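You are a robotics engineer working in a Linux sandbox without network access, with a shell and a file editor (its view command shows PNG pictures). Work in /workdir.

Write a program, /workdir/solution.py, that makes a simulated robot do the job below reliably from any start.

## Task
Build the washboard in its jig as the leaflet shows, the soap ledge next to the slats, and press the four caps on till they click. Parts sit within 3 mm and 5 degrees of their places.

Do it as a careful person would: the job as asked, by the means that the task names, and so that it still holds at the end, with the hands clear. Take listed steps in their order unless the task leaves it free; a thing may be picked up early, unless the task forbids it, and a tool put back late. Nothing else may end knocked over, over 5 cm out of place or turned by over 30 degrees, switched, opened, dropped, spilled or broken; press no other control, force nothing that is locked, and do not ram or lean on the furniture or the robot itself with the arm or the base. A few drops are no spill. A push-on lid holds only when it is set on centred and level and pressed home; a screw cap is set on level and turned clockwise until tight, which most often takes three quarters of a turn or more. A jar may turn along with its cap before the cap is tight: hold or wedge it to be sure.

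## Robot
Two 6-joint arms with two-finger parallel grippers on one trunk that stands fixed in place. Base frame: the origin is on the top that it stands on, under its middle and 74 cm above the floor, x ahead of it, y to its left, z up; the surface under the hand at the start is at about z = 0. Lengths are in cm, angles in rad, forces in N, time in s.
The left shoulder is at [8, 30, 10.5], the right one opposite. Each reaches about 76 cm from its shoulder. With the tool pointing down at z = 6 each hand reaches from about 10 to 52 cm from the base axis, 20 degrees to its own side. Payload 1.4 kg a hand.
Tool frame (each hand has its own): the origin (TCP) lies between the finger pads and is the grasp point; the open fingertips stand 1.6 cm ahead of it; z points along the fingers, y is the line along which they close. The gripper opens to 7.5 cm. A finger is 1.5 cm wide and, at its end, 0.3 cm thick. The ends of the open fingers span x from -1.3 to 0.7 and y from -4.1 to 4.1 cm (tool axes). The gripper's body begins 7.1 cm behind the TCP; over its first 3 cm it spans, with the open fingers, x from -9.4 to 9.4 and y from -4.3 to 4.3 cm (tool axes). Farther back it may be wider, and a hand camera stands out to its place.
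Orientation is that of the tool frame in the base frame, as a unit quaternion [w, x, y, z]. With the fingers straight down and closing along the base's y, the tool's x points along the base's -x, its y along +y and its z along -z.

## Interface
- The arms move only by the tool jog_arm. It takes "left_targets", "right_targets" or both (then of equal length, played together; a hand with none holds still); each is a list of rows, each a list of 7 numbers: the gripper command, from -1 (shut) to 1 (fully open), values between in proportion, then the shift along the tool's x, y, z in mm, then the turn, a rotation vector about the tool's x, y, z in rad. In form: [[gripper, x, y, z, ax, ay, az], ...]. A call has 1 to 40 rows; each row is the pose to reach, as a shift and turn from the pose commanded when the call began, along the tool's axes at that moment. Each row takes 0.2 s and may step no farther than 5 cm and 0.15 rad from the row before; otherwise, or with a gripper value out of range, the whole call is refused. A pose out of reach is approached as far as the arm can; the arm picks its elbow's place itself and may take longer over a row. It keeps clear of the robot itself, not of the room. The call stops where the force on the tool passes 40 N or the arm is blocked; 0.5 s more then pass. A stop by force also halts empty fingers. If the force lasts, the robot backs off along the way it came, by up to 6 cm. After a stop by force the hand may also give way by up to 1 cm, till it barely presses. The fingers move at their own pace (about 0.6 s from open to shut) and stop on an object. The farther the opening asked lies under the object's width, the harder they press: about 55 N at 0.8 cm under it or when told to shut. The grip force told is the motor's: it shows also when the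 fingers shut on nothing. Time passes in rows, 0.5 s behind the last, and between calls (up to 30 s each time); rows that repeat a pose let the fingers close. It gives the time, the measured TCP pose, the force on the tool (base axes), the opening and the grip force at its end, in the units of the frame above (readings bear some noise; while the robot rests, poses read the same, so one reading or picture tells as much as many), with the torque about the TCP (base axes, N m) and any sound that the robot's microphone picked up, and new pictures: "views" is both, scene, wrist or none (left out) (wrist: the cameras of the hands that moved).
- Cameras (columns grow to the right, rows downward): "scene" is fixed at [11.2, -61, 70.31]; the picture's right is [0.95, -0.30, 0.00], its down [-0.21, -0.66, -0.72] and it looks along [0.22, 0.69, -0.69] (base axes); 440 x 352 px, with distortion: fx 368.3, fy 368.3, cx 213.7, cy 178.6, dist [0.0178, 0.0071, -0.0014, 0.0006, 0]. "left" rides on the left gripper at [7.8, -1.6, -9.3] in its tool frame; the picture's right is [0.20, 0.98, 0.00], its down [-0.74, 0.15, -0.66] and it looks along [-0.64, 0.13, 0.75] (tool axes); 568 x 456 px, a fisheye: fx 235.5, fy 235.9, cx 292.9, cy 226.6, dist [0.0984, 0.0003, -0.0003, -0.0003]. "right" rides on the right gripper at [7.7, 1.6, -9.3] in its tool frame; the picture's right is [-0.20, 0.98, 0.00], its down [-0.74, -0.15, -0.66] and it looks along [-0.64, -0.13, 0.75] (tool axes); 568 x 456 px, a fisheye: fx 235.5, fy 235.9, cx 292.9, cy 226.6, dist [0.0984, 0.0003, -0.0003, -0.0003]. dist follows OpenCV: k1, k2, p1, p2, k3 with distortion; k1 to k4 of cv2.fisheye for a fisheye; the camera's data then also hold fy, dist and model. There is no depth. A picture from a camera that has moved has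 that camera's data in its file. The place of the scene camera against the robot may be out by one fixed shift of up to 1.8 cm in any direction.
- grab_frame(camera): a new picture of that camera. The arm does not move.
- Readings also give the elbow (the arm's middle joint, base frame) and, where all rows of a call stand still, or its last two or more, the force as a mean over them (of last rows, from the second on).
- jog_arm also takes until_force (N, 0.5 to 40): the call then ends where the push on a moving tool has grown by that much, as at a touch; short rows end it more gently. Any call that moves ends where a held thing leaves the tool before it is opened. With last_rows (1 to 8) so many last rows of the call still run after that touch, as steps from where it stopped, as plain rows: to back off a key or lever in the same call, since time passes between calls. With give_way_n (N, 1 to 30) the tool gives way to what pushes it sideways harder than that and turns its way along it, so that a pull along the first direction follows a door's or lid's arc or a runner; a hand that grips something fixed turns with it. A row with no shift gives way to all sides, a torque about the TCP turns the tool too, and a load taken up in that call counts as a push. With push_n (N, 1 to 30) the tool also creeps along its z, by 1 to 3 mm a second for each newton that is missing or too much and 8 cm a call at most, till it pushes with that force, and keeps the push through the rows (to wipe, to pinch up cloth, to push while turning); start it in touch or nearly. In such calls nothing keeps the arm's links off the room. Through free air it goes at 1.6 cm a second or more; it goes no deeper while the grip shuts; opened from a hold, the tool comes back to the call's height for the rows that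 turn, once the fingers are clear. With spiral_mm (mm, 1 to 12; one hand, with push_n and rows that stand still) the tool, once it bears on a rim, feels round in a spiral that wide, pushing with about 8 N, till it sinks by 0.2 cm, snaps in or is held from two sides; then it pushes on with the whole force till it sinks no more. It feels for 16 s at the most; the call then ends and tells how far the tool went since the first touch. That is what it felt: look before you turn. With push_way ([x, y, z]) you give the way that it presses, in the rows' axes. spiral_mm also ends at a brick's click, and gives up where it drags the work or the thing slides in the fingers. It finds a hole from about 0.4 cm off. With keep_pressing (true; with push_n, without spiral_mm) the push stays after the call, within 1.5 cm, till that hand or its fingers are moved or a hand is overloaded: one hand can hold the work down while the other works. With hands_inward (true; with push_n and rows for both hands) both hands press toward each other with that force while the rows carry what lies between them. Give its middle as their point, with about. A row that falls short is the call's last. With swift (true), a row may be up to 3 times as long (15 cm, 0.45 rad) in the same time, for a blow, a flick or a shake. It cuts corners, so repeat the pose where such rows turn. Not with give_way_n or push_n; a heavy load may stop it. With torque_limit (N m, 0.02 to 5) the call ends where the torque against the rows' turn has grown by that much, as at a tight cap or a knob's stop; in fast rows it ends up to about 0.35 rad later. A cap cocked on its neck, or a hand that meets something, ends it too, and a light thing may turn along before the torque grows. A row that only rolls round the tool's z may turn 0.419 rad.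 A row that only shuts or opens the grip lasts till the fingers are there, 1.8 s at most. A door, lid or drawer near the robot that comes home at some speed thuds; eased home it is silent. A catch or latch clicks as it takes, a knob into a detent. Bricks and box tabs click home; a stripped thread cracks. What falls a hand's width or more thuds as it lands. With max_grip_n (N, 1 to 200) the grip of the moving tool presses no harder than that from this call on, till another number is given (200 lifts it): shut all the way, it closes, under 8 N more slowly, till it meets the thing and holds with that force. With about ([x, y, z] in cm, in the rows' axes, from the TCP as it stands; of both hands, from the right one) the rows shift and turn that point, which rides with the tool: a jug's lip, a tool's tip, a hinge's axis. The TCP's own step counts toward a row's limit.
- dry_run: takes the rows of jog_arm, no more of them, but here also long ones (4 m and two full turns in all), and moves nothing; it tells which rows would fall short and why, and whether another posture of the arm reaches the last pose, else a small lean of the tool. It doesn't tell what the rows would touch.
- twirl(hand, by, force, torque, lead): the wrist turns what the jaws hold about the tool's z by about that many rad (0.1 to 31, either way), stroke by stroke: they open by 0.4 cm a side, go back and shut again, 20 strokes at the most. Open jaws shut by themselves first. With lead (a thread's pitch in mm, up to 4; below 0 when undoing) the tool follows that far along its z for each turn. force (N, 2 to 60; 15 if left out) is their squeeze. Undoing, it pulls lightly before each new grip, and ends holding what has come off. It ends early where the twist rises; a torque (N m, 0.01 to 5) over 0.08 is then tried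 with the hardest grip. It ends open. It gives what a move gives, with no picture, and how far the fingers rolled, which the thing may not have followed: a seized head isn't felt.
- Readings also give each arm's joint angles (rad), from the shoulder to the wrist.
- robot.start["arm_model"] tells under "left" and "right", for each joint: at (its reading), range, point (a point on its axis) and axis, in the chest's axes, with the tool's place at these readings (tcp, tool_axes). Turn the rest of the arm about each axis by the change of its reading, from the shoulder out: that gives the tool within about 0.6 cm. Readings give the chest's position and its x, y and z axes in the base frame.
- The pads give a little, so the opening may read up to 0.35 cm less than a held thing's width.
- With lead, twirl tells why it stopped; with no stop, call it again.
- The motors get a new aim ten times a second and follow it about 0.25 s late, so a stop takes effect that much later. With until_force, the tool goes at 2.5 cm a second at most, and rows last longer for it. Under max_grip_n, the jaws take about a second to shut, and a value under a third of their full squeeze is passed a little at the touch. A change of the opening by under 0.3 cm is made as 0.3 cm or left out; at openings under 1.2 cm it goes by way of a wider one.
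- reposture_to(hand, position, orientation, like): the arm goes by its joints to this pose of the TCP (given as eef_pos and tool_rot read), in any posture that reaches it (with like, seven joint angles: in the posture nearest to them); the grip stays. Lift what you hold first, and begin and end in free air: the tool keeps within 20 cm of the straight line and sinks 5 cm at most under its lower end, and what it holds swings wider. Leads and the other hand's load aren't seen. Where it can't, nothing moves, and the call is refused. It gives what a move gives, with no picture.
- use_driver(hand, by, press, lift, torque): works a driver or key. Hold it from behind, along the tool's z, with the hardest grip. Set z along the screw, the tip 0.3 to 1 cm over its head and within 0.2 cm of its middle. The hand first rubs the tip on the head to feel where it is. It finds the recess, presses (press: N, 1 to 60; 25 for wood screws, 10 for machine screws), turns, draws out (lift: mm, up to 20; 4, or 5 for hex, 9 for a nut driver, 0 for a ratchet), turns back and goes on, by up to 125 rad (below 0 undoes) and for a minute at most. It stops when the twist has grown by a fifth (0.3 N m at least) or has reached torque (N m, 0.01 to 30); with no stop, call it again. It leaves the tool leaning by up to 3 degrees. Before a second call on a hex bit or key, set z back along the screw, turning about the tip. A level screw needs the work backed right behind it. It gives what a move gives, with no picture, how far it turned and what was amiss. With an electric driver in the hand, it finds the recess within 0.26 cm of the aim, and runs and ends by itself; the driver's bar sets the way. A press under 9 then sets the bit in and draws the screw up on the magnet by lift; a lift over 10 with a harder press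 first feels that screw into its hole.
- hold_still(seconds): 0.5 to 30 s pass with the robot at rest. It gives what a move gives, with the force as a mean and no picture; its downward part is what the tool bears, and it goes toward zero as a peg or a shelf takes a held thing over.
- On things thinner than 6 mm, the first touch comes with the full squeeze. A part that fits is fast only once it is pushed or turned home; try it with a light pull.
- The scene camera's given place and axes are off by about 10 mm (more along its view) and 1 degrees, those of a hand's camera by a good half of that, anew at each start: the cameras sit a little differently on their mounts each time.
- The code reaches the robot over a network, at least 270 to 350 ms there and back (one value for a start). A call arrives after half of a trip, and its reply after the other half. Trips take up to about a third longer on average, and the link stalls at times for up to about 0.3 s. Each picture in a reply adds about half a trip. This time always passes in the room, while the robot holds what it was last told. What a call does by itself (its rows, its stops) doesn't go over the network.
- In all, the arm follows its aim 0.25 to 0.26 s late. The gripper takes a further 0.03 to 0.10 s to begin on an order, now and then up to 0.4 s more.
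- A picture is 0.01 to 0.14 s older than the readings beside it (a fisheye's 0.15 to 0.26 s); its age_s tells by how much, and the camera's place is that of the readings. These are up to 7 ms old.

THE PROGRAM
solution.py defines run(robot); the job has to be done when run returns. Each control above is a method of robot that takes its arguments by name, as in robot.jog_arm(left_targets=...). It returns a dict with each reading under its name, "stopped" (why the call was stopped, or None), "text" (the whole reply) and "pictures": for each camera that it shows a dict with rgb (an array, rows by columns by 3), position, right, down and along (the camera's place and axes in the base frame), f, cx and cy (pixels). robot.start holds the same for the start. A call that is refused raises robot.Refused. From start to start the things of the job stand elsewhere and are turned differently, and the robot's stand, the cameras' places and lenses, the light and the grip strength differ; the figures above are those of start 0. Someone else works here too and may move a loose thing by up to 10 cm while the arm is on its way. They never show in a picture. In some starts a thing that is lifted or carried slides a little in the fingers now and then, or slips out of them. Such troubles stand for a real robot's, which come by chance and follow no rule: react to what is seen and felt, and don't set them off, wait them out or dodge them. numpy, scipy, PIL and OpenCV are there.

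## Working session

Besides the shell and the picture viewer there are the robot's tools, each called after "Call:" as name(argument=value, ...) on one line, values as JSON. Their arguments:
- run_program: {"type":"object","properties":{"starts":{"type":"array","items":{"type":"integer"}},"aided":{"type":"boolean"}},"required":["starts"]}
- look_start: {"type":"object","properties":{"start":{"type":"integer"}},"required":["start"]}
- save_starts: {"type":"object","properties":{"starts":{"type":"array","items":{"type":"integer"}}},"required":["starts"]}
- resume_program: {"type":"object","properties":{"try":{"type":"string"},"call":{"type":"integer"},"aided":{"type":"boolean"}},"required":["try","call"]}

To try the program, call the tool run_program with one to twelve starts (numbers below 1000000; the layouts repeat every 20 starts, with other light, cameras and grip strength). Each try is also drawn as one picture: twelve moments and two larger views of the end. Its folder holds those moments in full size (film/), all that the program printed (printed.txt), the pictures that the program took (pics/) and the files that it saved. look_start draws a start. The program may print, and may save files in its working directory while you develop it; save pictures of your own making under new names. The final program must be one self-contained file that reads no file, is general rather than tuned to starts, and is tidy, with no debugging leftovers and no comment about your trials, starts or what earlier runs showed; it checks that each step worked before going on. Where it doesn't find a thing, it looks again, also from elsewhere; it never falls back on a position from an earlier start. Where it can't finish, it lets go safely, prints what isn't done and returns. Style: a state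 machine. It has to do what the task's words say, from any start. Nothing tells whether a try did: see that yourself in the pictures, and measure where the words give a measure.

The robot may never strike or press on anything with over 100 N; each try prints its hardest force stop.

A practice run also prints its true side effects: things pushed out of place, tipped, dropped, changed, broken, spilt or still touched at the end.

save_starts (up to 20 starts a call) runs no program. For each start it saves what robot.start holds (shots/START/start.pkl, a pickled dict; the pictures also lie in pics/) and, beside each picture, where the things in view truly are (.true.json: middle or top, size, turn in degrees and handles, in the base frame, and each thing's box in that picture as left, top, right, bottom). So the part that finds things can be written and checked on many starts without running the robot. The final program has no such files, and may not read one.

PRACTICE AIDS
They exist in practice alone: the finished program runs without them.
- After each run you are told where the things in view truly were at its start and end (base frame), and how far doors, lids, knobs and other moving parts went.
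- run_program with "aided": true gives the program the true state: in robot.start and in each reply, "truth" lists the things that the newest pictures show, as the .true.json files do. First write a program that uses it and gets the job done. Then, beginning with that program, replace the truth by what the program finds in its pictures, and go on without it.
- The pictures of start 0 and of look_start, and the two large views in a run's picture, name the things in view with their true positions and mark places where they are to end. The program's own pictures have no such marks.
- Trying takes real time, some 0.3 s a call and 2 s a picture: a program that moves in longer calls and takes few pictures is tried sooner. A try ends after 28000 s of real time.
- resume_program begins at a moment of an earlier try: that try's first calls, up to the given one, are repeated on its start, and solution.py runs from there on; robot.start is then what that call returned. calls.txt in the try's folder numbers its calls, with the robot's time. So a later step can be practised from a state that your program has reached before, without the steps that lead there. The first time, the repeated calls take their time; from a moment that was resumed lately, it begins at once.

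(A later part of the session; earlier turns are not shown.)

```bash
cd /workdir && wc -l src/*.py && cat build.sh && cat src/p1.py
```

```text
  240 src/p1.py
  175 src/p2.py
   72 src/p3.py
  156 src/p4.py
  425 src/p5.py
  206 src/p6.py
  292 src/p7.py
 1566 total
#!/bin/bash
# wb.py: the program as a module; solution.py: the program itself, or the given dev script
cd /workdir; cat src/p[0-9].py > wb.py; cat ${1:-wb.py} > solution.py
"""Builds the washboard in its jig, guided by the hand cameras.

Every part has a solid model. The models' edges are matched to each picture, and a Kalman filter keeps
the places of the parts together with the errors of the arms' readings. A state machine takes the parts
in the leaflet's order: find, grip, carry, seat, let go, check.

Lengths are in cm and angles in rad. A pose is a 4 x 4 matrix. A twist is a shift and a rotation vector
in a pose's own axes. The x axis of a long part runs along it, and its origin is on its underside.
"""
import functools
import itertools
from types import SimpleNamespace

import cv2
import numpy as np
from scipy.fft import irfft2, rfft2
from scipy.ndimage import gaussian_filter1d
from scipy.optimize import linprog
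from scipy.spatial import ConvexHull
from scipy.spatial.transform import Rotation

DEG = np.pi / 180


# ---------------------------------------------------------------- poses

def step(twist):
    """The pose, or stack of poses, that a twist leads to."""
    twist = np.asarray(twist, float)
    out = np.zeros(twist.shape[:-1] + (4, 4))
    turns = Rotation.from_rotvec(twist[..., 3:].reshape(-1, 3).copy()).as_matrix()
    out[..., :3, :3] = turns.reshape(twist.shape[:-1] + (3, 3))
    out[..., :3, 3] = twist[..., :3]
    out[..., 3, 3] = 1
    return out


def pose(x=0., y=0., z=0., roll=0., pitch=0., yaw=0.):
    """The pose of a shift and a rotation vector; arrays give a stack of poses."""
    return step(np.stack(np.broadcast_arrays(x, y, z, roll, pitch, yaw), -1))


def framed(position, rotation):
    return step(np.r_[position, rotation.as_rotvec()])


def inv(frame):
    return np.linalg.inv(frame)


def diff(first, second):
    """The twist that leads from the first pose to the second."""
    between = inv(first) @ second
    turns = Rotation.from_matrix(between[..., :3, :3].reshape(-1, 3, 3)).as_rotvec()
    return np.concatenate([between[..., :3, 3], turns.reshape(between.shape[:-2] + (3,))], -1)


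def apply(frame, points):
    return np.asarray(points, float) @ frame[..., :3, :3].swapaxes(-1, -2) + frame[..., None, :3, 3]


def adjoint(frame):
    """The matrix that takes a twist from the frame's own axes to those it is given in."""
    turn = frame[:3, :3]
    return np.block([[turn, np.cross(frame[:3, 3], turn.T).T], [np.zeros((3, 3)), turn]])


def heading(frame):
    """The angle of the frame about the vertical, told by its y axis."""
    return np.arctan2(-frame[..., 0, 1], frame[..., 1, 1])


def wrap(angle):
    return (angle + np.pi) % (2 * np.pi) - np.pi


def raised(frame, height):
    return pose(z=height) @ frame


def grid(*values):
    """All combinations of the values, one array for each argument."""
    return [column.ravel() for column in np.meshgrid(*values, indexing='ij')]


DOWN = pose(pitch=np.pi)
HALF_TURN = pose(yaw=np.pi)


# ---------------------------------------------------------------- solid models

PAINTS = dict(table=(150, 136, 104), wood=(150, 131, 96), blue=(46, 67, 88), teal=(66, 126, 121),
              mint=(70, 140, 134), plate=(82, 66, 60), yellow=(172, 149, 46), brass=(150, 118, 36),
              white=(195, 196, 188), black=(42, 44, 44), hole=(8, 16, 16))
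PAINT = {name: number for number, name in enumerate(PAINTS)}


def tone(rgb):
    return np.log(np.maximum(rgb, 0) + 12)


COLOURS = np.array(list(PAINTS.values()), float)
TONES = tone(COLOURS)


def box(xs, ys, zs):
    return np.array(list(itertools.product(xs, ys, zs)), float)


def both(size):
    return -size, size


def lathe(x, y, profile, sides=12):
    """A round piece about the vertical through (x, y), from (radius, height) pairs."""
    angle = np.arange(sides) * 2 * np.pi / sides
    rim = np.c_[np.cos(angle), np.sin(angle), np.zeros(sides)] * 2 / (1 + np.cos(np.pi / sides))
    return np.vstack([rim * radius + (x, y, z) for radius, z in profile])


def bar(xs, ys, zs, radius):
    """A box whose upright and upper edges are rounded."""
    points = []
    for (x, sx), (y, sy) in itertools.product(zip(xs, (-1, 1)), zip(ys, (-1, 1))):
        core = np.array([x - sx * radius, y - sy * radius, zs[1] - radius])
        for around, up in zip(*grid(np.linspace(0, np.pi / 2, 4), np.linspace(0, np.pi / 2, 4))):
            way = np.array([sx * np.cos(around) * np.cos(up), sy * np.sin(around) * np.cos(up), np.sin(up)])
            points.append(core + radius * way)
            if up == 0:
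                points.append([*points[-1][:2], zs[0]])
    return np.unique(np.round(points, 9), axis=0)


class Shape:
    """Convex pieces, each given as (corners, paint, weight of its edges), with points along their edges."""

    def __init__(self, pieces):
        self.pieces, rows = [], []
        for corners, paint, weight in pieces:
            hull = ConvexHull(corners)
            _, first, face = np.unique(hull.equations.round(5) + 0., axis=0, return_index=True, return_inverse=True)
            planes = hull.equations[first]
            self.pieces.append((planes, PAINT[paint], corners.min(0), corners.max(0)))
            for (a, m), b in np.ndenumerate(hull.neighbors):
                if face[a] < face[b]:
                    start, end = corners[np.delete(hull.simplices[a], m)]
                    length = np.linalg.norm(end - start)
                    count = max(1, round(length / 0.12))
                    same = np.r_[(end - start) / length, planes[face[a], :3], planes[face[b], :3],
                                 length / count, weight]
                    rows.append(np.c_[np.linspace(start, end, 2 * count + 1)[1::2], np.tile(same, (count, 1))])
        rows = np.vstack(rows)
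        self.points, self.tangent, self.normal_a, self.normal_b = np.split(rows[:, :12], 4, axis=1)
        self.length, self.weight = rows[:, 12], rows[:, 13]
        self.sharp = (self.normal_a * self.normal_b).sum(1) < 0.75
        self.low = np.min([piece[2] for piece in self.pieces], 0)
        self.high = np.max([piece[3] for piece in self.pieces], 0)
        self.outline = self.points[np.unique((self.points / 0.6).round(), axis=0, return_index=True)[1]]

    def distance(self, points, limit):
        """About how far the points, in the shape's axes, lie outside it, up to the limit."""
        out = np.full(len(points), float(limit))
        near = np.flatnonzero(((points > self.low - limit) & (points < self.high + limit)).all(1))
        for planes, _, low, high in self.pieces:
            close = near[((points[near] > low - limit) & (points[near] < high + limit)).all(1)]
            out[close] = np.minimum(out[close], (points[close] @ planes[:, :3].T + planes[:, 3]).max(1))
        return out


STILE_Y = 7.3
STUD_X = (-10.4, 12.8)
SLAT_X = (4.3, 1.3, -1.7, -4.7, -7.7)
NAME_X = 8.75
PLATE_TOP, NOTCH_FLOOR, STILE_TOP, STRIP_TOP, STUD_TOP = 1.8, 2.6, 3.4, 4.3, 5.1
KEEL = 5.9
CAP_RADIUS, CAP_HALF = 0.9, 0.75


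def build_shapes():
    jig = [(box(both(15.25), both(10.47), (0, 1.7)), 'plate', 1)]
    for end, y in itertools.product((-1, 1), both(STILE_Y)):
        jig.append((box((end * 14.07, end * 14.8), (y - 1.98, y + 1.98), (1.7, 2.55)), 'yellow', 1))
        jig += [(box((end * 11.64, end * 14.07), (y + side * 1.26, y + side * 1.98), (1.7, 2.55)), 'yellow', 1)
                for side in (-1, 1)]
    blocks = [(-14, -9.06), (11.52, 14)] + [(x + 1.345, x + 1.655) for x in SLAT_X]
    stile = [(box(both(14), both(1.2), (0, 0.63)), 'wood', 1)]
    stile += [(box(xs, both(1.2), (0.63, 1.48)), 'wood', 1) for xs in blocks]
    for x in STUD_X:
        stile.append((lathe(x, 0, [(0.385, 1.48), (0.385, 2.3), (0.26, 2.42)]), 'brass', 1))
        stile.append((lathe(x, 0, [(0.26, 2.42), (0.26, 3.13), (0.16, 3.25)]), 'brass', 1))
    strip = [(box(both(12.8), both(1.2), (0, 0.85)), 'teal', 1)]
    strip += [(lathe(x, 0, [(0.45, 0.848), (0.45, 0.852)], 16), 'hole', 1) for x in both(11.6)]
    slat = [(box(both(8.5), both(1.3), (0, 0.71)), 'wood', 1),
            (bar(both(5.94), both(0.59), (0.71, 2.09), 0.46), 'wood', 0.5),
            (box(both(KEEL), both(1), (-0.5, 0)), 'wood', 0)]
    name = [(box(both(8.5), both(2.7), (0, 0.71)), 'wood', 1),
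            (bar(both(5.93), (-2.53, -1.45), (0.71, 2.05), 0.36), 'wood', 0.5),
            (box(both(KEEL), both(2.4), (-0.5, 0)), 'wood', 0),
            (box(both(5.89), (-1.06, 2.55), (0.71, 0.714)), 'mint', 1)]
    dome = [(CAP_RADIUS, -CAP_HALF), (CAP_RADIUS, 0.45), (0.63, 0.603), (0.315, 0.713)]
    cap = [(lathe(0, 0, dome, 20), 'white', 1), (lathe(0, 0, [(0.3, -0.752), (0.3, -0.748)]), 'black', 1)]
    stile_board = [(box(both(15), both(10.5), (0, 0.63)), 'blue', 1)]
    stile_board += [(box((x - 0.48, x + 0.48), both(10), (0.63, 1.48)), 'wood', 0.4) for x in both(9.03)]
    slat_board = [(box(both(15), both(12), (0, 0.65)), 'blue', 1)]
    slat_board += [(box((-14.3, 15.05), (y - 0.47, y + 0.47), (0.65, 1.5)), 'wood', 0.4) for y in (-4.3, 10.3)]
    slat_board += [(lathe(x, -9.8, [(0.18, 0.65), (0.18, 1.1)], 8), 'wood', 0) for x in (-11, -6, -1, 4)]
    pieces = {'jig': jig, 'stile board': stile_board, 'slat board': slat_board, 'stile': stile,
              'name board': name, 'slat': slat, 'strip': strip, 'cap': cap}
    return {kind: Shape(parts) for kind, parts in pieces.items()}


def finger_shape(side):
    """A finger in the tool's axes, with its pad at y = 0."""
    levels = [box((0.7, far), (side * inner, side * outer), [z]) for z, far, inner, outer in
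              ((1.6, -0.51, 0, 0.26), (-1.09, -2.84, 0.07, 0.74), (-4.7, -6.1, 0.31, 2.24), (-6.1, -6.1, 0.31, 2.5))]
    return Shape([(np.vstack(levels[i:i + 2]), 'black', weight) for i, weight in enumerate((1, 1, 0))])


SHAPES = build_shapes()
LEAFLET = Shape([(np.vstack([box((16.3, 50), both(30), [0]), box((34, 50), both(30), [30])]), 'white', 0)])
FINGERS = {side: finger_shape(side) for side in (-1, 1)}
PALM = Shape([(box((-5.5, 1.0), both(4.6), (-9, -5.9)), 'black', 0),
              (box((-5, 0.9), both(6.2), (-6.9, -5.9)), 'black', 0),
              (box(both(3), both(3), (-16, -9)), 'black', 0)])
HAND_BACK = np.c_[tuple(grid(np.linspace(-9.4, 9.4, 13), np.linspace(-4.3, 4.3, 7), [-7.1]))]
FINGER_TIP = 1.6
FULL_OPENING = 7.5


def hand_points(opening):
    """Points on the outside of the hand, in the tool's axes."""
    return np.vstack([FINGERS[side].outline + (0, side * opening / 2, 0) for side in (-1, 1)] + [HAND_BACK])


def clearance(items, frames, points, limit):
    """How far the points, carried by each of the frames, stay from the table and the items, up to the limit."""
    points = apply(frames, points)
    flat = points.reshape(-1, 3)
    distances = [shape.distance(apply(inv(frame), flat), limit) for shape, frame in items]
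    return np.min(distances + [np.minimum(flat[:, 2], limit)], 0).reshape(points.shape[:-1]).min(-1)
```

```bash
cd /workdir && cat src/p7.py
```

```text
# ---------------------------------------------------------------- the leaflet

def leaflet_steps():
    """The parts in the leaflet's order, each with its pose in the jig and the points where it meets a stile."""
    sides = (('right', -STILE_Y), ('left', STILE_Y))
    rows = [(f'the {side} stile', 'stile', pose(0, y, PLATE_TOP), []) for side, y in sides]
    across = [('the name board', 'name board', NAME_X)] + [(f'slat {n}', 'slat', x) for n, x in enumerate(SLAT_X, 1)]
    rows += [(name, kind, pose(x, 0, NOTCH_FLOOR, yaw=-np.pi / 2), [(x, y) for _, y in sides])
             for name, kind, x in across]
    rows += [(f'the {side} strip', 'strip', pose(np.mean(STUD_X), y, STILE_TOP), [(x, y) for x in STUD_X])
             for side, y in sides]
    rows += [(f'the {end} {side} cap', 'cap', pose(x, y, STRIP_TOP + CAP_HALF), [(x, y)])
             for side, y in sides[::-1] for end, x in zip(('far', 'near'), STUD_X[::-1])]
    return [SimpleNamespace(name=name, kind=kind, local=local, contacts=contacts, body=None, tries=0)
            for name, kind, local, contacts in rows]


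def facing(kind, goal, frame):
    """The goal, turned to that one of the part's equal ways round which is nearest to the frame."""
    turn, period = heading(inv(goal) @ frame), 2 * np.pi / HANDLING[kind].turns
    return goal @ pose(yaw=turn if kind == 'cap' else period * np.round(turn / period))


def misfit(kind, frame, goal):
    """How far the corners of a part's underside lie from where the goal wants them, in the goal's axes."""
    shape = SHAPES[kind]
    corners = box(both(shape.high[0]), both(shape.high[1]), [shape.low[2]])
    return apply(inv(facing(kind, goal, frame)) @ frame, corners) - corners


# ---------------------------------------------------------------- the state machine

PARKED = {'left': pose(24, 44, 12) @ DOWN, 'right': pose(24, -44, 12) @ DOWN}
SWEEP = [(x, y, 11, 10) for y in (0, -16, 16, -32, 32, -48, 44) for x in (40, 22)]
AROUND = [((0, 0), (18, 9)), ((-8, 0), (14, 11)), ((8, 0), (14, 11)), ((0, -8), (16, 9)), ((0, 8), (16, 9)),
          ((0, -16), (14, 9)), ((0, 16), (14, 9))]
GRIP_SPREAD = np.array([0.07, 0.03, 0.07, 0.008, 0.015, 0.006])
RELEASE_SPREAD = np.array([0.12, 0.12, 0.2, 0.03, 0.015, 0.01])
NUDGE = np.array([0.5, 0.5, 0.2, 0.02, 0.02, 0.05])
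SLIDE = np.array([0.5, 0.02, 0.4, 0.005, 0.1, 0.005])
SEAT_TOLERANCE = 0.4
FULL_PRESS = 27
MOST_TRIES = 14


class Builder:
    """Each state is a method that returns the next one, or raises Trouble."""

    def __init__(self, robot):
        self.robot, self.world, self.steps = robot, World(robot), leaflet_steps()
        self.step, self.plan, self.arm = self.steps[0], None, self.world.arms[0]

    def advance(self, state):
        try:
            return state()
        except (Trouble, self.robot.Refused) as trouble:
            print(f'{self.step.name}, {state.__name__}: {trouble}')
            self.step.tries += 1
            if state == self.give_up:
                return None
            return self.recover if self.step.tries < MOST_TRIES else self.give_up

    def use(self, arm):
        """Gets the other arm out of the way."""
        for self.arm in self.world.arms:
            if self.arm is not arm and np.linalg.norm((self.arm.read - PARKED[self.arm.name])[:3, 3]) > 4:
                self.arm.opening = FULL_OPENING
                self.arm.move(*route(self.world, self.arm, PARKED[self.arm.name]))
        self.arm = arm

    def scan(self, arm, x, y, half_length, half_width):
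        """Looks at a part of the bench, and there for whatever is missing."""
        self.use(arm)
        arm.opening = FULL_OPENING
        arm.move(*route(self.world, arm, vantage(self.world, arm, patch(x, y, half_length, half_width))))
        search(self.world, self.world.look(arm))

    def seat_of(self, step):
        """Where the step's part is to lie, given how the stiles lie in their pockets."""
        jig = self.world.jig.pose
        if not step.contacts:
            return jig @ step.local
        points, shifts = np.c_[step.contacts, np.zeros(len(step.contacts))], []
        for point in points:
            stile = self.steps[int(point[1] > 0)]
            shifts.append(apply(inv(jig) @ stile.body.pose @ inv(stile.local), point + (0, 0, 3))[0] - point)
        span = points[-1] - points[0]
        turn = np.cross(span, shifts[-1] - shifts[0])[2] / (span @ span + 1e-9)
        return jig @ pose(*np.mean(shifts, 0)[:2]) @ step.local @ pose(yaw=turn)

    def goal(self):
        """Where the part in hand is to lie."""
        plan = self.plan
        return facing(plan.body.kind, self.seat_of(self.step), plan.end) if plan.purpose == 'seat' else plan.end

    def heights(self):
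        """From how far over its goal the part in hand may touch, and from how far it is let go."""
        how = HANDLING[self.plan.body.kind]
        return (how.entry, how.drop) if self.plan.purpose == 'seat' else (0.3, 0)

    def sits(self, step, body):
        return np.abs(misfit(body.kind, body.place, self.seat_of(step))).max() < SEAT_TOLERANCE

    def survey(self):
        """Shows the jig to each arm, so that its errors are known against it, and then the board on its side."""
        world = self.world
        for arm, board in zip(world.arms, world.bodies[1:3]):
            if world.jig.pose is None:
                return self.find
            if not board.searches:
                if not arm.errors.any():
                    self.scan(arm, *world.jig.pose[:2, 3], 17, 12)
                self.scan(arm, *expected_place(world, board), 17, 14)
                board.searches = 1
        return self.choose

    def find(self):
        """Takes one more look for a missing thing: first about the place where it is expected, then all over."""
        world = self.world
        places = {body: [(*expected_place(world, body) + offset, *size) for offset, size in AROUND] + SWEEP
                  for body in world.missing() if expected_place(world, body) is not None}
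        body = min(places, key=lambda body: body.searches // NEAR_SEARCHES)
        if body.searches >= len(places[body]):
            raise Trouble(f'no {body.kind} is to be found')
        place = places[body][body.searches]
        self.scan(world.arms[int(place[1] < -2)], *place)
        for other in places:
            other.searches += places[other] == places[body]
        return self.survey

    def choose(self):
        """Takes up the leaflet's next step, and plans a move towards it."""
        world = self.world
        undone = [step for step in self.steps if not step.body]
        if not undone:
            return self.finish
        self.step, self.plan = undone[0], None
        if any(body.searches < NEAR_SEARCHES and expected_place(world, body) is not None for body in world.missing()):
            return self.find
        spare = [body for body in world.known() if body.kind == self.step.kind and body.seat is None]
        self.plan = plan_step(world, spare, raised(self.seat_of(self.step), HANDLING[self.step.kind].drop))
        if self.plan:
            return self.reach
        if not world.missing():
            raise Trouble('no part can be gripped')
        return self.find

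    def lies_as_planned(self, view, planned):
        """Whether the part to be gripped is still where the plan has it. If it is gone, the view is searched."""
        world, body = self.world, self.plan.body
        if body.pose is not None and body.match.support < 0.45:
            world.lose(body)
        if body.pose is None:
            search(world, view)
            return False
        return np.abs(misfit(body.kind, body.pose, planned)).max() < 1

    def reach(self):
        """Brings the open fingers about the part, looking on the way down."""
        world, arm, body, grip = self.world, self.plan.arm, self.plan.body, self.plan.grip
        self.use(arm)
        arm.opening, planned = FULL_OPENING, body.pose
        arm.move(*route(world, arm, raised(body.pose @ grip, 4)))
        body.jump = NUDGE
        view = world.look(arm)
        if body.pose is not None:
            reconsider(world, view, body)
        if not self.lies_as_planned(view, planned):
            return self.choose
        arm.opening = roomiest_opening(world, body.pose @ grip, body)
        for height in (2, 0, 0):
            arm.move(raised(body.pose @ grip, height), pace=0.3, settle=True)
            if not self.lies_as_planned(world.look(arm), planned):
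                raise Trouble('the part is not where it was')
            if np.abs(diff(arm.tool, body.pose @ grip)[:3]).max() < 0.12:
                break
        return self.grip

    def grip(self):
        """Shuts the fingers, which squares the part between them."""
        arm, body = self.arm, self.plan.body
        off = diff(self.plan.grip, inv(body.pose) @ arm.tool) * (1, 0, 1, 0, 1, 0)
        arm.grip(0)
        if not arm.holds(body.kind):
            raise Trouble('the fingers missed the part')
        self.world.put(body, inv(self.plan.grip @ step(off)), GRIP_SPREAD, SLIDE, arm)
        return self.carry

    def carry(self):
        """Lifts the part and takes it over its goal."""
        world, arm, body = self.world, self.arm, self.plan.body
        arm.move(raised(arm.tool, 1.5), pace=0.3)
        world.look(arm)
        hover = raised(self.goal(), self.heights()[0] + 1.5)
        arm.move(*route(world, arm, hover @ inv(body.pose)), pace=0.7, settle=True)
        world.look(arm)
        return self.align

    def align(self):
        """Brings the part to just over where it first touches."""
        world, arm, body = self.world, self.arm, self.plan.body
        for _ in range(2):
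            arm.move(raised(self.goal(), self.heights()[0] + 0.35) @ inv(body.pose), pace=0.3, settle=True)
            world.look(arm)
            if np.abs(misfit(body.kind, body.place, self.goal())[:, :2]).max() < 0.1:
                break
        return self.lower

    def lower(self):
        """Lowers the part with a slight shaking, which lets it find its seat."""
        world, arm, body = self.world, self.arm, self.plan.body
        entry, drop = self.heights()
        full = entry + 0.55 - drop
        depths = np.r_[np.linspace(0.1, 0.65, 14), np.linspace(0.75, full, 6), [full] * 4]
        arm.play(arm.shaken(pose(z=-depths) @ arm.command, np.r_[[0.6] * 22, 0, 0]))
        world.look(arm)
        if self.plan.purpose != 'seat':
            return self.release
        if misfit(body.kind, body.place, self.goal())[:, 2].max() > drop + 0.3:
            self.step.tries += 1
            if self.step.tries % 4 == 0:
                raise Trouble('the part does not go in')
            return self.align
        return self.press if body.kind == 'cap' else self.release

    def press(self):
        """Presses the cap ever harder till it clicks."""
        arm = self.arm
        arm.heard, rest = '', arm.command
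        for depth in np.arange(1, 11) * 0.8:
            arm.play(pose(z=-depth + np.array([0.4, 0, 0, 0])) @ rest)
            if arm.heard or arm.push > FULL_PRESS:
                break
        arm.play(pose(z=-np.linspace(depth, -0.2, 6)) @ rest)
        if not arm.heard:
            raise Trouble('the cap did not click')
        self.world.look(arm)
        return self.release

    def release(self):
        """Lets go and draws the hand up."""
        world, arm, body = self.world, self.arm, self.plan.body
        world.put(body, raised(body.place, -self.heights()[1]), RELEASE_SPREAD, NUDGE)
        arm.grip(HANDLING[body.kind].width + RELEASE_GAP)
        arm.move(raised(arm.tool, 2.5), pace=0.3)
        arm.opening = FULL_OPENING
        arm.move(raised(arm.tool, 2))
        return self.check

    def check(self):
        """Looks where the part has come to lie, and ticks off the step if that is its seat."""
        world, body = self.world, self.plan.body
        if self.plan.purpose == 'tip':
            world.lose(body)
        search(world, world.look(self.arm))
        if self.plan.purpose != 'seat':
            self.step.tries += 1
            return self.choose
        if body.pose is None or body.match.support < 0.45 or not self.sits(self.step, body):
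            raise Trouble('the part does not sit')
        self.step.body, body.seat = body, facing(body.kind, self.step.local, inv(world.jig.pose) @ body.pose)
        return self.choose

    def recover(self):
        """Gets the hand clear after trouble. A part that is still held is laid down, to be gripped afresh."""
        world, arm = self.world, self.arm
        if arm.load and not arm.holds(arm.load.kind):
            world.lose(arm.load)
        if arm.load:
            self.plan = plan_setting_down(world, arm.load) or self.plan
            return self.carry
        arm.grip(max(arm.opening, arm.width + RELEASE_GAP if arm.opening == 0 else 0))
        arm.move(raised(arm.tool, np.clip(WARY_HEIGHT + FINGER_TIP - arm.tool[2, 3], 0.1, 6)), pace=0.5)
        return self.survey

    def finish(self):
        self.use(None)
        print('The washboard is built.')

    def give_up(self):
        """Lays down what the hand holds, gets the hands clear, and tells what is left to do."""
        print('Not done:', ', '.join(step.name for step in self.steps if not step.body))
        self.use(None)


def run(robot):
    builder = Builder(robot)
    state = builder.survey
    while state:
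        state = builder.advance(state)
```

```bash
cd /workdir && cat src/p2.py src/p3.py src/p4.py
```

```text
# ---------------------------------------------------------------- pictures

CLUTTER = 0.12
SAMPLES_PER_CLUE = 6.
PROFILE_STEP = 0.5
FINE_REACH, WIDE_REACH = 4, 30


class Lens:
    """A fisheye lens."""

    def __init__(self, picture):
        self.focal = np.array([picture['f'], picture['fy']])
        self.centre = np.array([picture['cx'], picture['cy']])
        self.size = np.array(picture['rgb'].shape[1::-1])
        self.terms = np.r_[np.array(picture['dist'], float)[::-1], 1]
        self.angles = np.linspace(0, 1.7, 2000)
        self.radii = self.bend(self.angles)

    def bend(self, angle):
        return angle * np.polyval(self.terms, angle * angle)

    def project(self, points):
        across = np.hypot(points[..., 0], points[..., 1]) + 1e-12
        radius = self.bend(np.arctan2(across, points[..., 2]))
        return points[..., :2] * (radius / across)[..., None] * self.focal + self.centre

    def rays(self, pixels):
        flat = (pixels - self.centre) / self.focal
        radius = np.hypot(flat[..., 0], flat[..., 1]) + 1e-12
        angle = np.interp(radius, self.radii, self.angles)
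        return np.concatenate([flat * (np.sin(angle) / radius)[..., None], np.cos(angle)[..., None]], -1)

    def shows(self, pixels, margin=4):
        inside = ((pixels > margin) & (pixels < self.size - 1 - margin)).all(-1)
        return inside & (np.linalg.norm(pixels - self.centre, axis=-1) < 280 - margin)


def sample(image, pixels):
    columns, rows = (pixels[..., i].astype(np.float32) for i in (0, 1))
    return cv2.remap(image, columns, rows, cv2.INTER_CUBIC, borderMode=cv2.BORDER_REPLICATE)


def crosses(origin, reciprocal, low, high):
    """Which rays from the origin pass through the box."""
    a, b = (low - origin) * reciprocal, (high - origin) * reciprocal
    leave = np.maximum(a, b).min(1)
    return (np.minimum(a, b).max(1) <= leave) & (leave > 0)


def cast(rays, items, table):
    """Depth, item number, paint and normal of what each ray from the origin meets. Items are (shape, pose)."""
    up = table[:3, 2]
    depth = np.minimum(table[:3, 3] @ up / np.minimum(rays @ up, -1e-3), 1e4)
    who, paint, normal = np.full(len(rays), -1), np.full(len(rays), PAINT['table']), np.tile(up, (len(rays), 1))
    for number, (shape, frame) in enumerate(items):
        turn = frame[:3, :3]
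        origin, ways = -turn.T @ frame[:3, 3], rays @ turn + 1e-12
        near = np.flatnonzero(crosses(origin, 1 / ways, shape.low, shape.high))
        ways, reciprocal = ways[near], 1 / ways[near]
        for planes, colour, low, high in shape.pieces if len(near) else ():
            close = np.flatnonzero(crosses(origin, reciprocal, low, high))
            slope = ways[close] @ planes[:, :3].T
            meet = -(planes[:, :3] @ origin + planes[:, 3]) / slope
            enter = np.where(slope < 0, meet, -1e9)
            face, enter, leave = enter.argmax(1), enter.max(1), np.where(slope > 0, meet, 1e9).min(1)
            hit = (enter > 0) & (enter < leave) & (enter < depth[near[close]])
            at = near[close[hit]]
            depth[at], who[at], paint[at], normal[at] = enter[hit], number, colour, planes[face[hit], :3] @ turn.T
    return depth, who, paint, normal


def edge_points(lens, shape, frame, spacing):
    """Rows of point, pixel, normal in the picture and weight along the edges that face the camera."""
    towards = inv(frame)[:3, 3] - shape.points
    a, b = (shape.normal_a * towards).sum(1) > 0, (shape.normal_b * towards).sum(1) > 0
    index = np.flatnonzero(((a != b) | (a & b & shape.sharp)) & (shape.weight > 0))
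    points = apply(frame, shape.points[index])
    pixels = lens.project(points)
    along = (lens.project(points + 0.01 * shape.tangent[index] @ frame[:3, :3].T) - pixels) / 0.01
    scale = np.linalg.norm(along, axis=1) + 1e-9
    spaced = np.diff(np.floor(np.cumsum(np.minimum(scale * shape.length[index] / spacing, 1))), prepend=0) > 0
    rows = np.c_[points, pixels, -along[:, 1] / scale, along[:, 0] / scale, shape.weight[index]]
    return rows[spaced & lens.shows(pixels) & (points[:, 2] > 0.5)]


def visible_edges(lens, items, table, wanted, spacing):
    """Samples of the wanted items' edges that the picture should show, with the change of tone across each."""
    found = [edge_points(lens, *items[number], spacing) for number in wanted]
    item, rows = np.repeat(wanted, [len(rows) for rows in found]), np.vstack(found)
    points, pixels, normals = rows[:, :3], rows[:, 3:5], rows[:, 5:7]
    rays = lens.rays(pixels + np.array([-1.6, 1.6, -0.3, 0.3])[:, None, None] * normals)
    depth, who, paint, facing = (values.reshape(4, len(rows), *values.shape[1:])
                                 for values in cast(rays.reshape(-1, 3), items, table))
    distance, spots = np.linalg.norm(points, axis=1), rays * depth[..., None]

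    def one_face(a, b):
        level = np.abs(((spots[a] - spots[b]) * facing[a]).sum(1)) < 0.08
        return (paint[a] == paint[b]) & ((facing[a] * facing[b]).sum(1) > 0.8) & level

    def one_side(a, b):
        close = np.abs(depth[a] - depth[b]) < 0.06 * distance
        return one_face(a, b) | ((who[a] == who[b]) & (paint[a] == paint[b]) & close & (paint[0] != paint[1]))

    keep = np.minimum(depth[2], depth[3]) > 0.99 * distance - 0.05
    keep &= ~one_face(0, 1) & ~one_face(2, 3) & one_side(0, 2) & one_side(1, 3)
    behind = depth[:2] > 1.01 * distance + 0.25
    upward = np.clip(facing[:2] @ table[:3, 2], -0.3, 1)
    light = (0.42 + 0.58 * upward) * np.where(behind, 0.5 + 0.32 * upward[::-1], 1)
    tones = tone(COLOURS[paint[:2]] * light[..., None])
    change = tones[1] - tones[0]
    weight = rows[:, 7] * np.clip(np.linalg.norm(change, axis=1) / 0.5, 0.3, 1)
    doubt = np.where(((who[:2] < 0) & (depth[:2] > distance + 5)).any(0), 3., 1.)
    slope = np.stack([((lens.project(points + nudge) - pixels) * normals).sum(1) / 1e-3
                      for nudge in np.eye(3) * 1e-3], 1)
    return SimpleNamespace(item=item[keep], point=points[keep], pixel=pixels[keep], normal=normals[keep],
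                           weight=weight[keep], slope=slope[keep], change=change[keep], doubt=doubt[keep])


def edge_candidates(image, edges, reach):
    """Where, within reach along each sample's normal, the picture has a fitting edge, and how well it fits."""
    offsets = np.arange(-reach - 3, reach + 3.01, PROFILE_STEP)
    line = edges.pixel[:, None] + offsets[:, None] * edges.normal[:, None]
    tangent = edges.normal[:, None, ::-1] * (1, -1)
    profile = sum(sample(image, line + k * tangent) for k in (-1, 0, 1)) / 3
    steep = np.linalg.norm(gaussian_filter1d(profile, 0.7 / PROFILE_STEP, axis=1, order=1)[:, 6:-6], axis=2)
    tones = tone(gaussian_filter1d(profile, 0.7 / PROFILE_STEP, axis=1))
    change, expected = tones[:, 10:-2] - tones[:, 2:-10], 0.9 * edges.change[:, None]
    miss = (change - expected) / edges.doubt[:, None, None]
    tolerance = 0.05 + 0.5 * expected.std(2) + 0.1 * np.abs(change.mean(2))
    match = np.exp(-0.5 * (miss.var(2) / tolerance ** 2 + (miss.mean(2) / 0.55) ** 2))
    size = (change ** 2).sum(2)
    crest = (steep[:, 1:-1] > steep[:, :-2]) & (steep[:, 1:-1] >= steep[:, 2:])
    quality = np.where(crest, (match * size / (size + 0.04))[:, 1:-1], 0)
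    best, row = np.argsort(-quality, 1)[:, :6 if reach > 8 else 3], np.arange(len(quality))[:, None]
    a, b, c = (steep[row, best + k] for k in range(3))
    fine = np.clip(0.5 * (a - c) / np.minimum(a - 2 * b + c, -1e-9), -1, 1)
    return -reach + PROFILE_STEP * (best + 1 + fine), quality[row, best]


def twist_rows(edges, chosen, frame):
    """How the chosen samples move along their normals with a twist of the frame that carries them."""
    slope, turn = edges.slope[chosen], frame[:3, :3]
    return np.c_[slope @ turn, np.cross(edges.point[chosen] - frame[:3, 3], slope) @ turn]


def anneal(rows, weight, offsets, quality, mean, root, guess, reach):
    """Fits a state to edge candidates, from many beginnings and with an ever narrower kernel.

    The state's prior has the given mean and the covariance root @ root.T; rows @ state are the samples'
    offsets. Returns the new mean and root, and how well each sample is met.
    """
    spread = rows @ root
    size, modes = np.linalg.eigh(spread.T @ spread / len(rows))
    strong = np.flatnonzero(size > 1e-5)[-14 if reach > FINE_REACH else 0:]
    size, modes = np.sqrt(size[strong]), modes[:, strong]
    spread, offsets = spread @ modes, offsets - (rows @ mean)[:, None]
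    unit = np.eye(len(size))
    first = np.linalg.solve(spread.T @ spread + unit, spread.T @ (rows @ (guess - mean)))
    beginnings = np.random.default_rng(0).normal(size=(min(48, int(reach ** 2) // 6), len(size)))
    tries = first + np.r_[np.zeros((1, len(size))), beginnings * np.minimum(1, reach / 5 / size)]
    for width in np.geomspace(0.4 * reach, max(0.7, reach / 14), 8):
        pull = quality * np.exp(-0.5 * ((offsets - (tries @ spread.T)[..., None]) / width) ** 2)
        total = pull.sum(2)
        trust = weight * total / (total + CLUTTER) / (SAMPLES_PER_CLUE * width ** 2)
        aim = (pull * offsets).sum(2) / (total + 1e-12)
        information = (spread.T * trust[:, None]) @ spread + unit
        tries = np.linalg.solve(information, ((trust * aim) @ spread)[..., None])[..., 0]
    total = (quality * np.exp(-0.5 * ((offsets - (tries @ spread.T)[..., None]) / width) ** 2)).sum(2)
    best = np.argmax(np.log1p(total / CLUTTER) @ weight / SAMPLES_PER_CLUE - 0.5 * (tries ** 2).sum(1))
    shrink = np.linalg.cholesky(np.linalg.inv(information[best])) - unit
    return (mean + root @ (modes @ tries[best]), root + root @ modes @ shrink @ modes.T,
            total[best] / (total[best] + CLUTTER))


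# ---------------------------------------------------------------- the arms' kinematics

JOINTS = [0, 1, 3, 4, 5, 6]
LEAST_ELBOW_BEND, JOINT_MARGIN = 0.4, 0.06
WOBBLE = np.r_[[0.15] * 3, [0.006] * 3]
ARM_ERRORS = np.r_[[0.01] * 6, [0.3] * 3, [0.008] * 3, [0.008] * 4, [0.3] * 3, [0.04] * 3, WOBBLE]


class Chain:
    """Forward and inverse kinematics of one arm, for stacks of joint angles or poses."""

    def __init__(self, model, chest):
        self.home, self.limits = np.array(model['at'])[JOINTS], np.array(model['range'])[JOINTS]
        self.limits[2, 0] = LEAST_ELBOW_BEND
        self.points, axes = np.array(model['point'])[JOINTS] + chest, np.array(model['axis'])[JOINTS]
        self.axes = axes / np.linalg.norm(axes, axis=1)[:, None]
        self.tool = framed(np.array(model['tcp']) + chest, Rotation.from_matrix(np.array(model['tool_axes']).T))
        self.roll_sense = np.sign(self.axes[5] @ self.tool[:3, 2])
        self.screws = np.zeros((6, 4, 4))
        self.screws[:, :3, :3] = np.cross(np.eye(3), self.axes[:, None])
        self.screws[:, :3, 3] = np.cross(self.points, self.axes)

    def forward(self, angles):
        """The tool's poses, their Jacobians in the tool's axes, and a point on each joint's axis."""
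        frame, axes, points = np.tile(np.eye(4), (len(angles), 1, 1)), [], []
        for screw, axis, point, angle in zip(self.screws, self.axes, self.points, (angles - self.home).T):
            axes.append(frame[:, :3, :3] @ axis)
            points.append(frame[:, :3, :3] @ point + frame[:, :3, 3])
            angle = angle[:, None, None]
            frame = frame @ (np.eye(4) + np.sin(angle) * screw + (1 - np.cos(angle)) * (screw @ screw))
        frame, axes, points = frame @ self.tool, np.stack(axes, 1), np.stack(points, 1)
        columns = [np.cross(axes, frame[:, None, :3, 3] - points) @ frame[:, :3, :3], axes @ frame[:, :3, :3]]
        return frame, np.concatenate(columns, 2).swapaxes(1, 2), points

    def solve(self, poses):
        """Joint angles for the poses, and how far these stay from their limits (below 0 if out of reach)."""
        poses = poses.reshape(-1, 4, 4)
        home_wrist = inv(self.tool) @ np.r_[self.points[5], 1]
        wrist = (poses @ home_wrist)[:, :2] - self.points[0, :2]
        bearing = np.arctan2(wrist[:, 1], wrist[:, 0])
        angles = np.tile([0, 0.5, 1.2, 1.2, np.pi / 2, 0], (len(poses), 1))
        angles[:, 0] = bearing * self.axes[0, 2]
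        angles[:, 5] = wrap(bearing - heading(poses)) * self.roll_sense
        scale = np.r_[1, 1, 1, 20, 20, 20]
        busy, miss = np.arange(len(poses)), np.zeros(len(poses))
        for _ in range(14):
            frame, jacobian, _ = self.forward(angles[busy])
            error, jacobian = diff(frame, poses[busy]) * scale, jacobian * scale[:, None]
            miss[busy] = np.abs(error).max(1)
            back = jacobian.swapaxes(1, 2)
            change = np.linalg.solve(back @ jacobian + 0.1 * np.eye(6), back @ error[..., None])[..., 0]
            angles[busy] += change / np.maximum(1, np.abs(change).max(1, keepdims=True) / 0.5)
            busy = busy[miss[busy] > 1e-3]
            if not len(busy):
                break
        angles[:, 5] = wrap(angles[:, 5])
        slack = np.minimum(angles - self.limits[:, 0], self.limits[:, 1] - angles).min(1)
        return angles, np.where(miss < 0.01, slack, -1)

    def nearest(self, poses):
        """Joint angles for the poses, kept off their limits."""
        return np.clip(self.solve(poses)[0], *(self.limits + (JOINT_MARGIN, -JOINT_MARGIN)).T)

    def error_basis(self, frame):
        """How each of the arm's errors twists the tool: joint zeros, mounting, sag, the hand's seat, wobble."""
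        _, (jacobian,), (points,) = self.forward(self.solve(frame)[0])
        tip, axes = frame[:3, 3], frame[:3, :3] @ jacobian[3:]
        loads = ((points[2] + 2 * points[3] + tip) / 4, (2 * points[3] + tip) / 3, (points[3] + tip) / 2, tip)
        sag = [jacobian[:, j] * np.cross(axes[:, j], load - points[j])[2] / 20 for j, load in enumerate(loads, 1)]
        return np.c_[jacobian, adjoint(inv(frame) @ pose(*self.points[0])), np.array(sag).T, np.eye(6), np.eye(6)]


# ---------------------------------------------------------------- moving an arm

ROW_SHIFT, ROW_TURN = 3.0, 0.11
DITHER = np.array([6, 13, 13, 11, 10, 12]) * 1e-3


class Trouble(Exception):
    """A step did not go as planned."""


def camera_pose(picture):
    return framed(picture['position'], Rotation.from_matrix(np.c_[picture['right'], picture['down'], picture['along']]))


def between(start, end, shares, turn=None):
    """Poses on the straight way between two poses, turning about the vertical by the given angle."""
    turn = wrap(heading(end) - heading(start)) if turn is None else turn
    first, last = np.eye(4), np.eye(4)
    first[:3, :3], last[:3, :3] = start[:3, :3], end[:3, :3]
    rest = diff(first, pose(yaw=-turn) @ last)
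    poses = pose(yaw=shares * turn) @ first @ step(shares[:, None] * rest)
    poses[:, :3, 3] = start[:3, 3] + shares[:, None] * (end - start)[:3, 3]
    return poses


class Arm:
    """One arm: its readings, the pose last commanded, and the estimate of where its hand truly is."""

    def __init__(self, robot, name, first_slot):
        self.robot, self.name, self.heard, self.load = robot, name, '', None
        self.chain = Chain(robot.start['arm_model'][name], np.array(robot.start['chest position']))
        self.take(robot.start)
        self.lens = Lens(robot.start['pictures'][name])
        self.eye = self.stated_eye = inv(self.read) @ camera_pose(robot.start['pictures'][name])
        self.command = self.last_look = self.read
        self.lag, self.opening, self.errors = np.eye(4), FULL_OPENING, np.zeros(len(ARM_ERRORS))
        self.error_slot = first_slot + np.arange(len(ARM_ERRORS))
        self.eye_slot = first_slot + len(ARM_ERRORS) + np.arange(6)

    def take(self, reply):
        w, x, y, z = reply[self.name + '_tool_rot']
        self.read = framed(reply[self.name + '_eef_pos'], Rotation.from_quat([x, y, z, w]))
        self.width, self.push = reply[self.name + '_width'], reply[self.name + '_contact_force'][2]
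        self.push = reply.get(self.name + '_mean force', (0, 0, self.push))[2]
        self.heard += reply.get('heard') or ''

    def memory(self, read):
        """How much of the wobble seen in the last picture still holds at this reading."""
        moved = np.linalg.norm(diff(self.last_look, read) * (1, 1, 1, 20, 20, 20))
        return 1.0 if moved < 0.02 else 0.96 * np.exp(-moved / 30)

    def error(self, read):
        basis = self.chain.error_basis(read)
        basis[:, -6:] *= self.memory(read)
        return step(basis @ self.errors)

    @property
    def tool(self):
        return self.read @ self.error(self.read)

    def reading_for(self, tool):
        return tool @ inv(self.error(tool @ inv(self.error(tool))))

    def holds(self, kind):
        return -0.45 < self.width - HANDLING[kind].width < 0.25

    def play(self, poses):
        """Commands the poses, one to a row."""
        while len(poses):
            twists = diff(self.command, poses[:40])
            count = max(1, int(np.cumprod(np.linalg.norm(twists[:, 3:], axis=1) < 1.6).sum()))
            grip = 2 * self.opening / FULL_OPENING - 1
            rows = [[float(grip), *(twist * (10, 10, 10, 1, 1, 1)).tolist()] for twist in twists[:count]]
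            reply = self.robot.jog_arm(**{self.name + '_targets': rows})
            self.take(reply)
            if reply['stopped']:
                self.command = self.read @ inv(self.lag)
                raise Trouble(reply['stopped'])
            self.command, poses = poses[count - 1], poses[count:]
            if self.load and not self.holds(self.load.kind):
                raise Trouble('the part has left the fingers')

    def line(self, start, end, pace=1.0):
        """Rows from one pose to another that start and end gently: straight if the arm can, else by its joints."""
        chain, samples = self.chain, np.linspace(0, 1, 21)
        first, last = chain.nearest(np.array([start, end]))
        swing = (last - first)[0] * chain.axes[0, 2] - (last - first)[5] * chain.roll_sense
        turn = swing + wrap(heading(end) - heading(start) - swing)
        straight = chain.solve(between(start, end, samples, turn))[1].min() > JOINT_MARGIN

        def path(shares):
            if straight:
                return between(start, end, shares, turn)
            return chain.forward(first + shares[:, None] * (last - first))[0]

        poses = path(samples)
        strides = np.linalg.norm(diff(poses[:-1], poses[1:]).reshape(-1, 2, 3), axis=2) / (ROW_SHIFT, ROW_TURN)
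        speed = np.convolve(np.ones(int(len(strides) * strides.max() / pace) + 2), np.ones(3))[:-1]
        return path(np.cumsum(speed) / speed.sum())

    def shortfall(self, poses):
        """How far the arm would at worst stay from the poses."""
        poses = np.array(poses)
        return np.linalg.norm((self.chain.forward(self.chain.nearest(poses))[0] - poses)[:, :3, 3], axis=1).max()

    def way(self, stops, pace=1.0):
        """Rows that take the tool through the true poses."""
        aims = [self.command] + [self.reading_for(stop) @ inv(self.lag) for stop in stops]
        if self.shortfall(aims[1:]) > 7:
            raise Trouble('the place is out of reach')
        return np.concatenate([self.line(start, end, pace) for start, end in zip(aims, aims[1:])])

    def shaken(self, poses, strength):
        """The poses with the joints rocked to and fro, which frees them of their friction."""
        rock = (strength * (-1.) ** np.arange(len(poses)))[:, None] * DITHER
        return poses @ step(rock @ self.chain.forward(self.chain.solve(poses[-1])[0])[1][0].T)

    def move(self, *stops, pace=1.0, settle=False):
        """Moves through free air. With settle, the arm is shaken to rest on the last pose."""
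        rows = self.way(stops, pace)
        strength = np.r_[np.linspace(1.1, 0.35, 10 if settle else 0), 0, 0]
        self.play(np.r_[rows, self.shaken(np.tile(rows[-1], (len(strength), 1, 1)), strength)])
        if settle:
            self.lag = self.lag @ step(0.5 * diff(self.command @ self.lag, self.read))

    def grip(self, opening):
        self.opening = opening
        self.play(np.tile(self.command, (3, 1, 1)))

    def picture(self):
        reply = self.robot.grab_frame(camera=self.name)
        picture = reply['pictures'][self.name]
        self.heard += reply.get('heard') or ''
        self.read = camera_pose(picture) @ inv(self.stated_eye)
        return SimpleNamespace(arm=self, image=picture['rgb'].astype(np.float32), read=self.read, width=self.width,
                               basis=self.chain.error_basis(self.read))

    def sees(self, tools, points):
        """Which of the points the camera shows past the open fingers, for each pose of the tool."""
        local = apply(inv(tools @ self.eye), points)
        pixels = self.lens.project(local)
        columns, rows = (np.clip(pixels[..., i] / 4, 0, self.lens.size[i] // 4 - 1).astype(int) for i in (0, 1))
        return self.lens.shows(pixels, 12) & self.free_view[rows, columns]

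    def free_view(self):
        rows, columns = np.indices(self.lens.size[::-1] // 4)
        rays = self.lens.rays(4. * np.c_[columns.ravel(), rows.ravel()])
        hand = [(shape, inv(self.eye) @ frame) for shape, frame in hand_items(FULL_OPENING)]
        return (cast(rays, hand, pose(z=-1e3))[1] < 0).reshape(rows.shape)


def hand_items(width):
    return [(FINGERS[side], pose(y=side * width / 2)) for side in (-1, 1)] + [(PALM, np.eye(4))]
```

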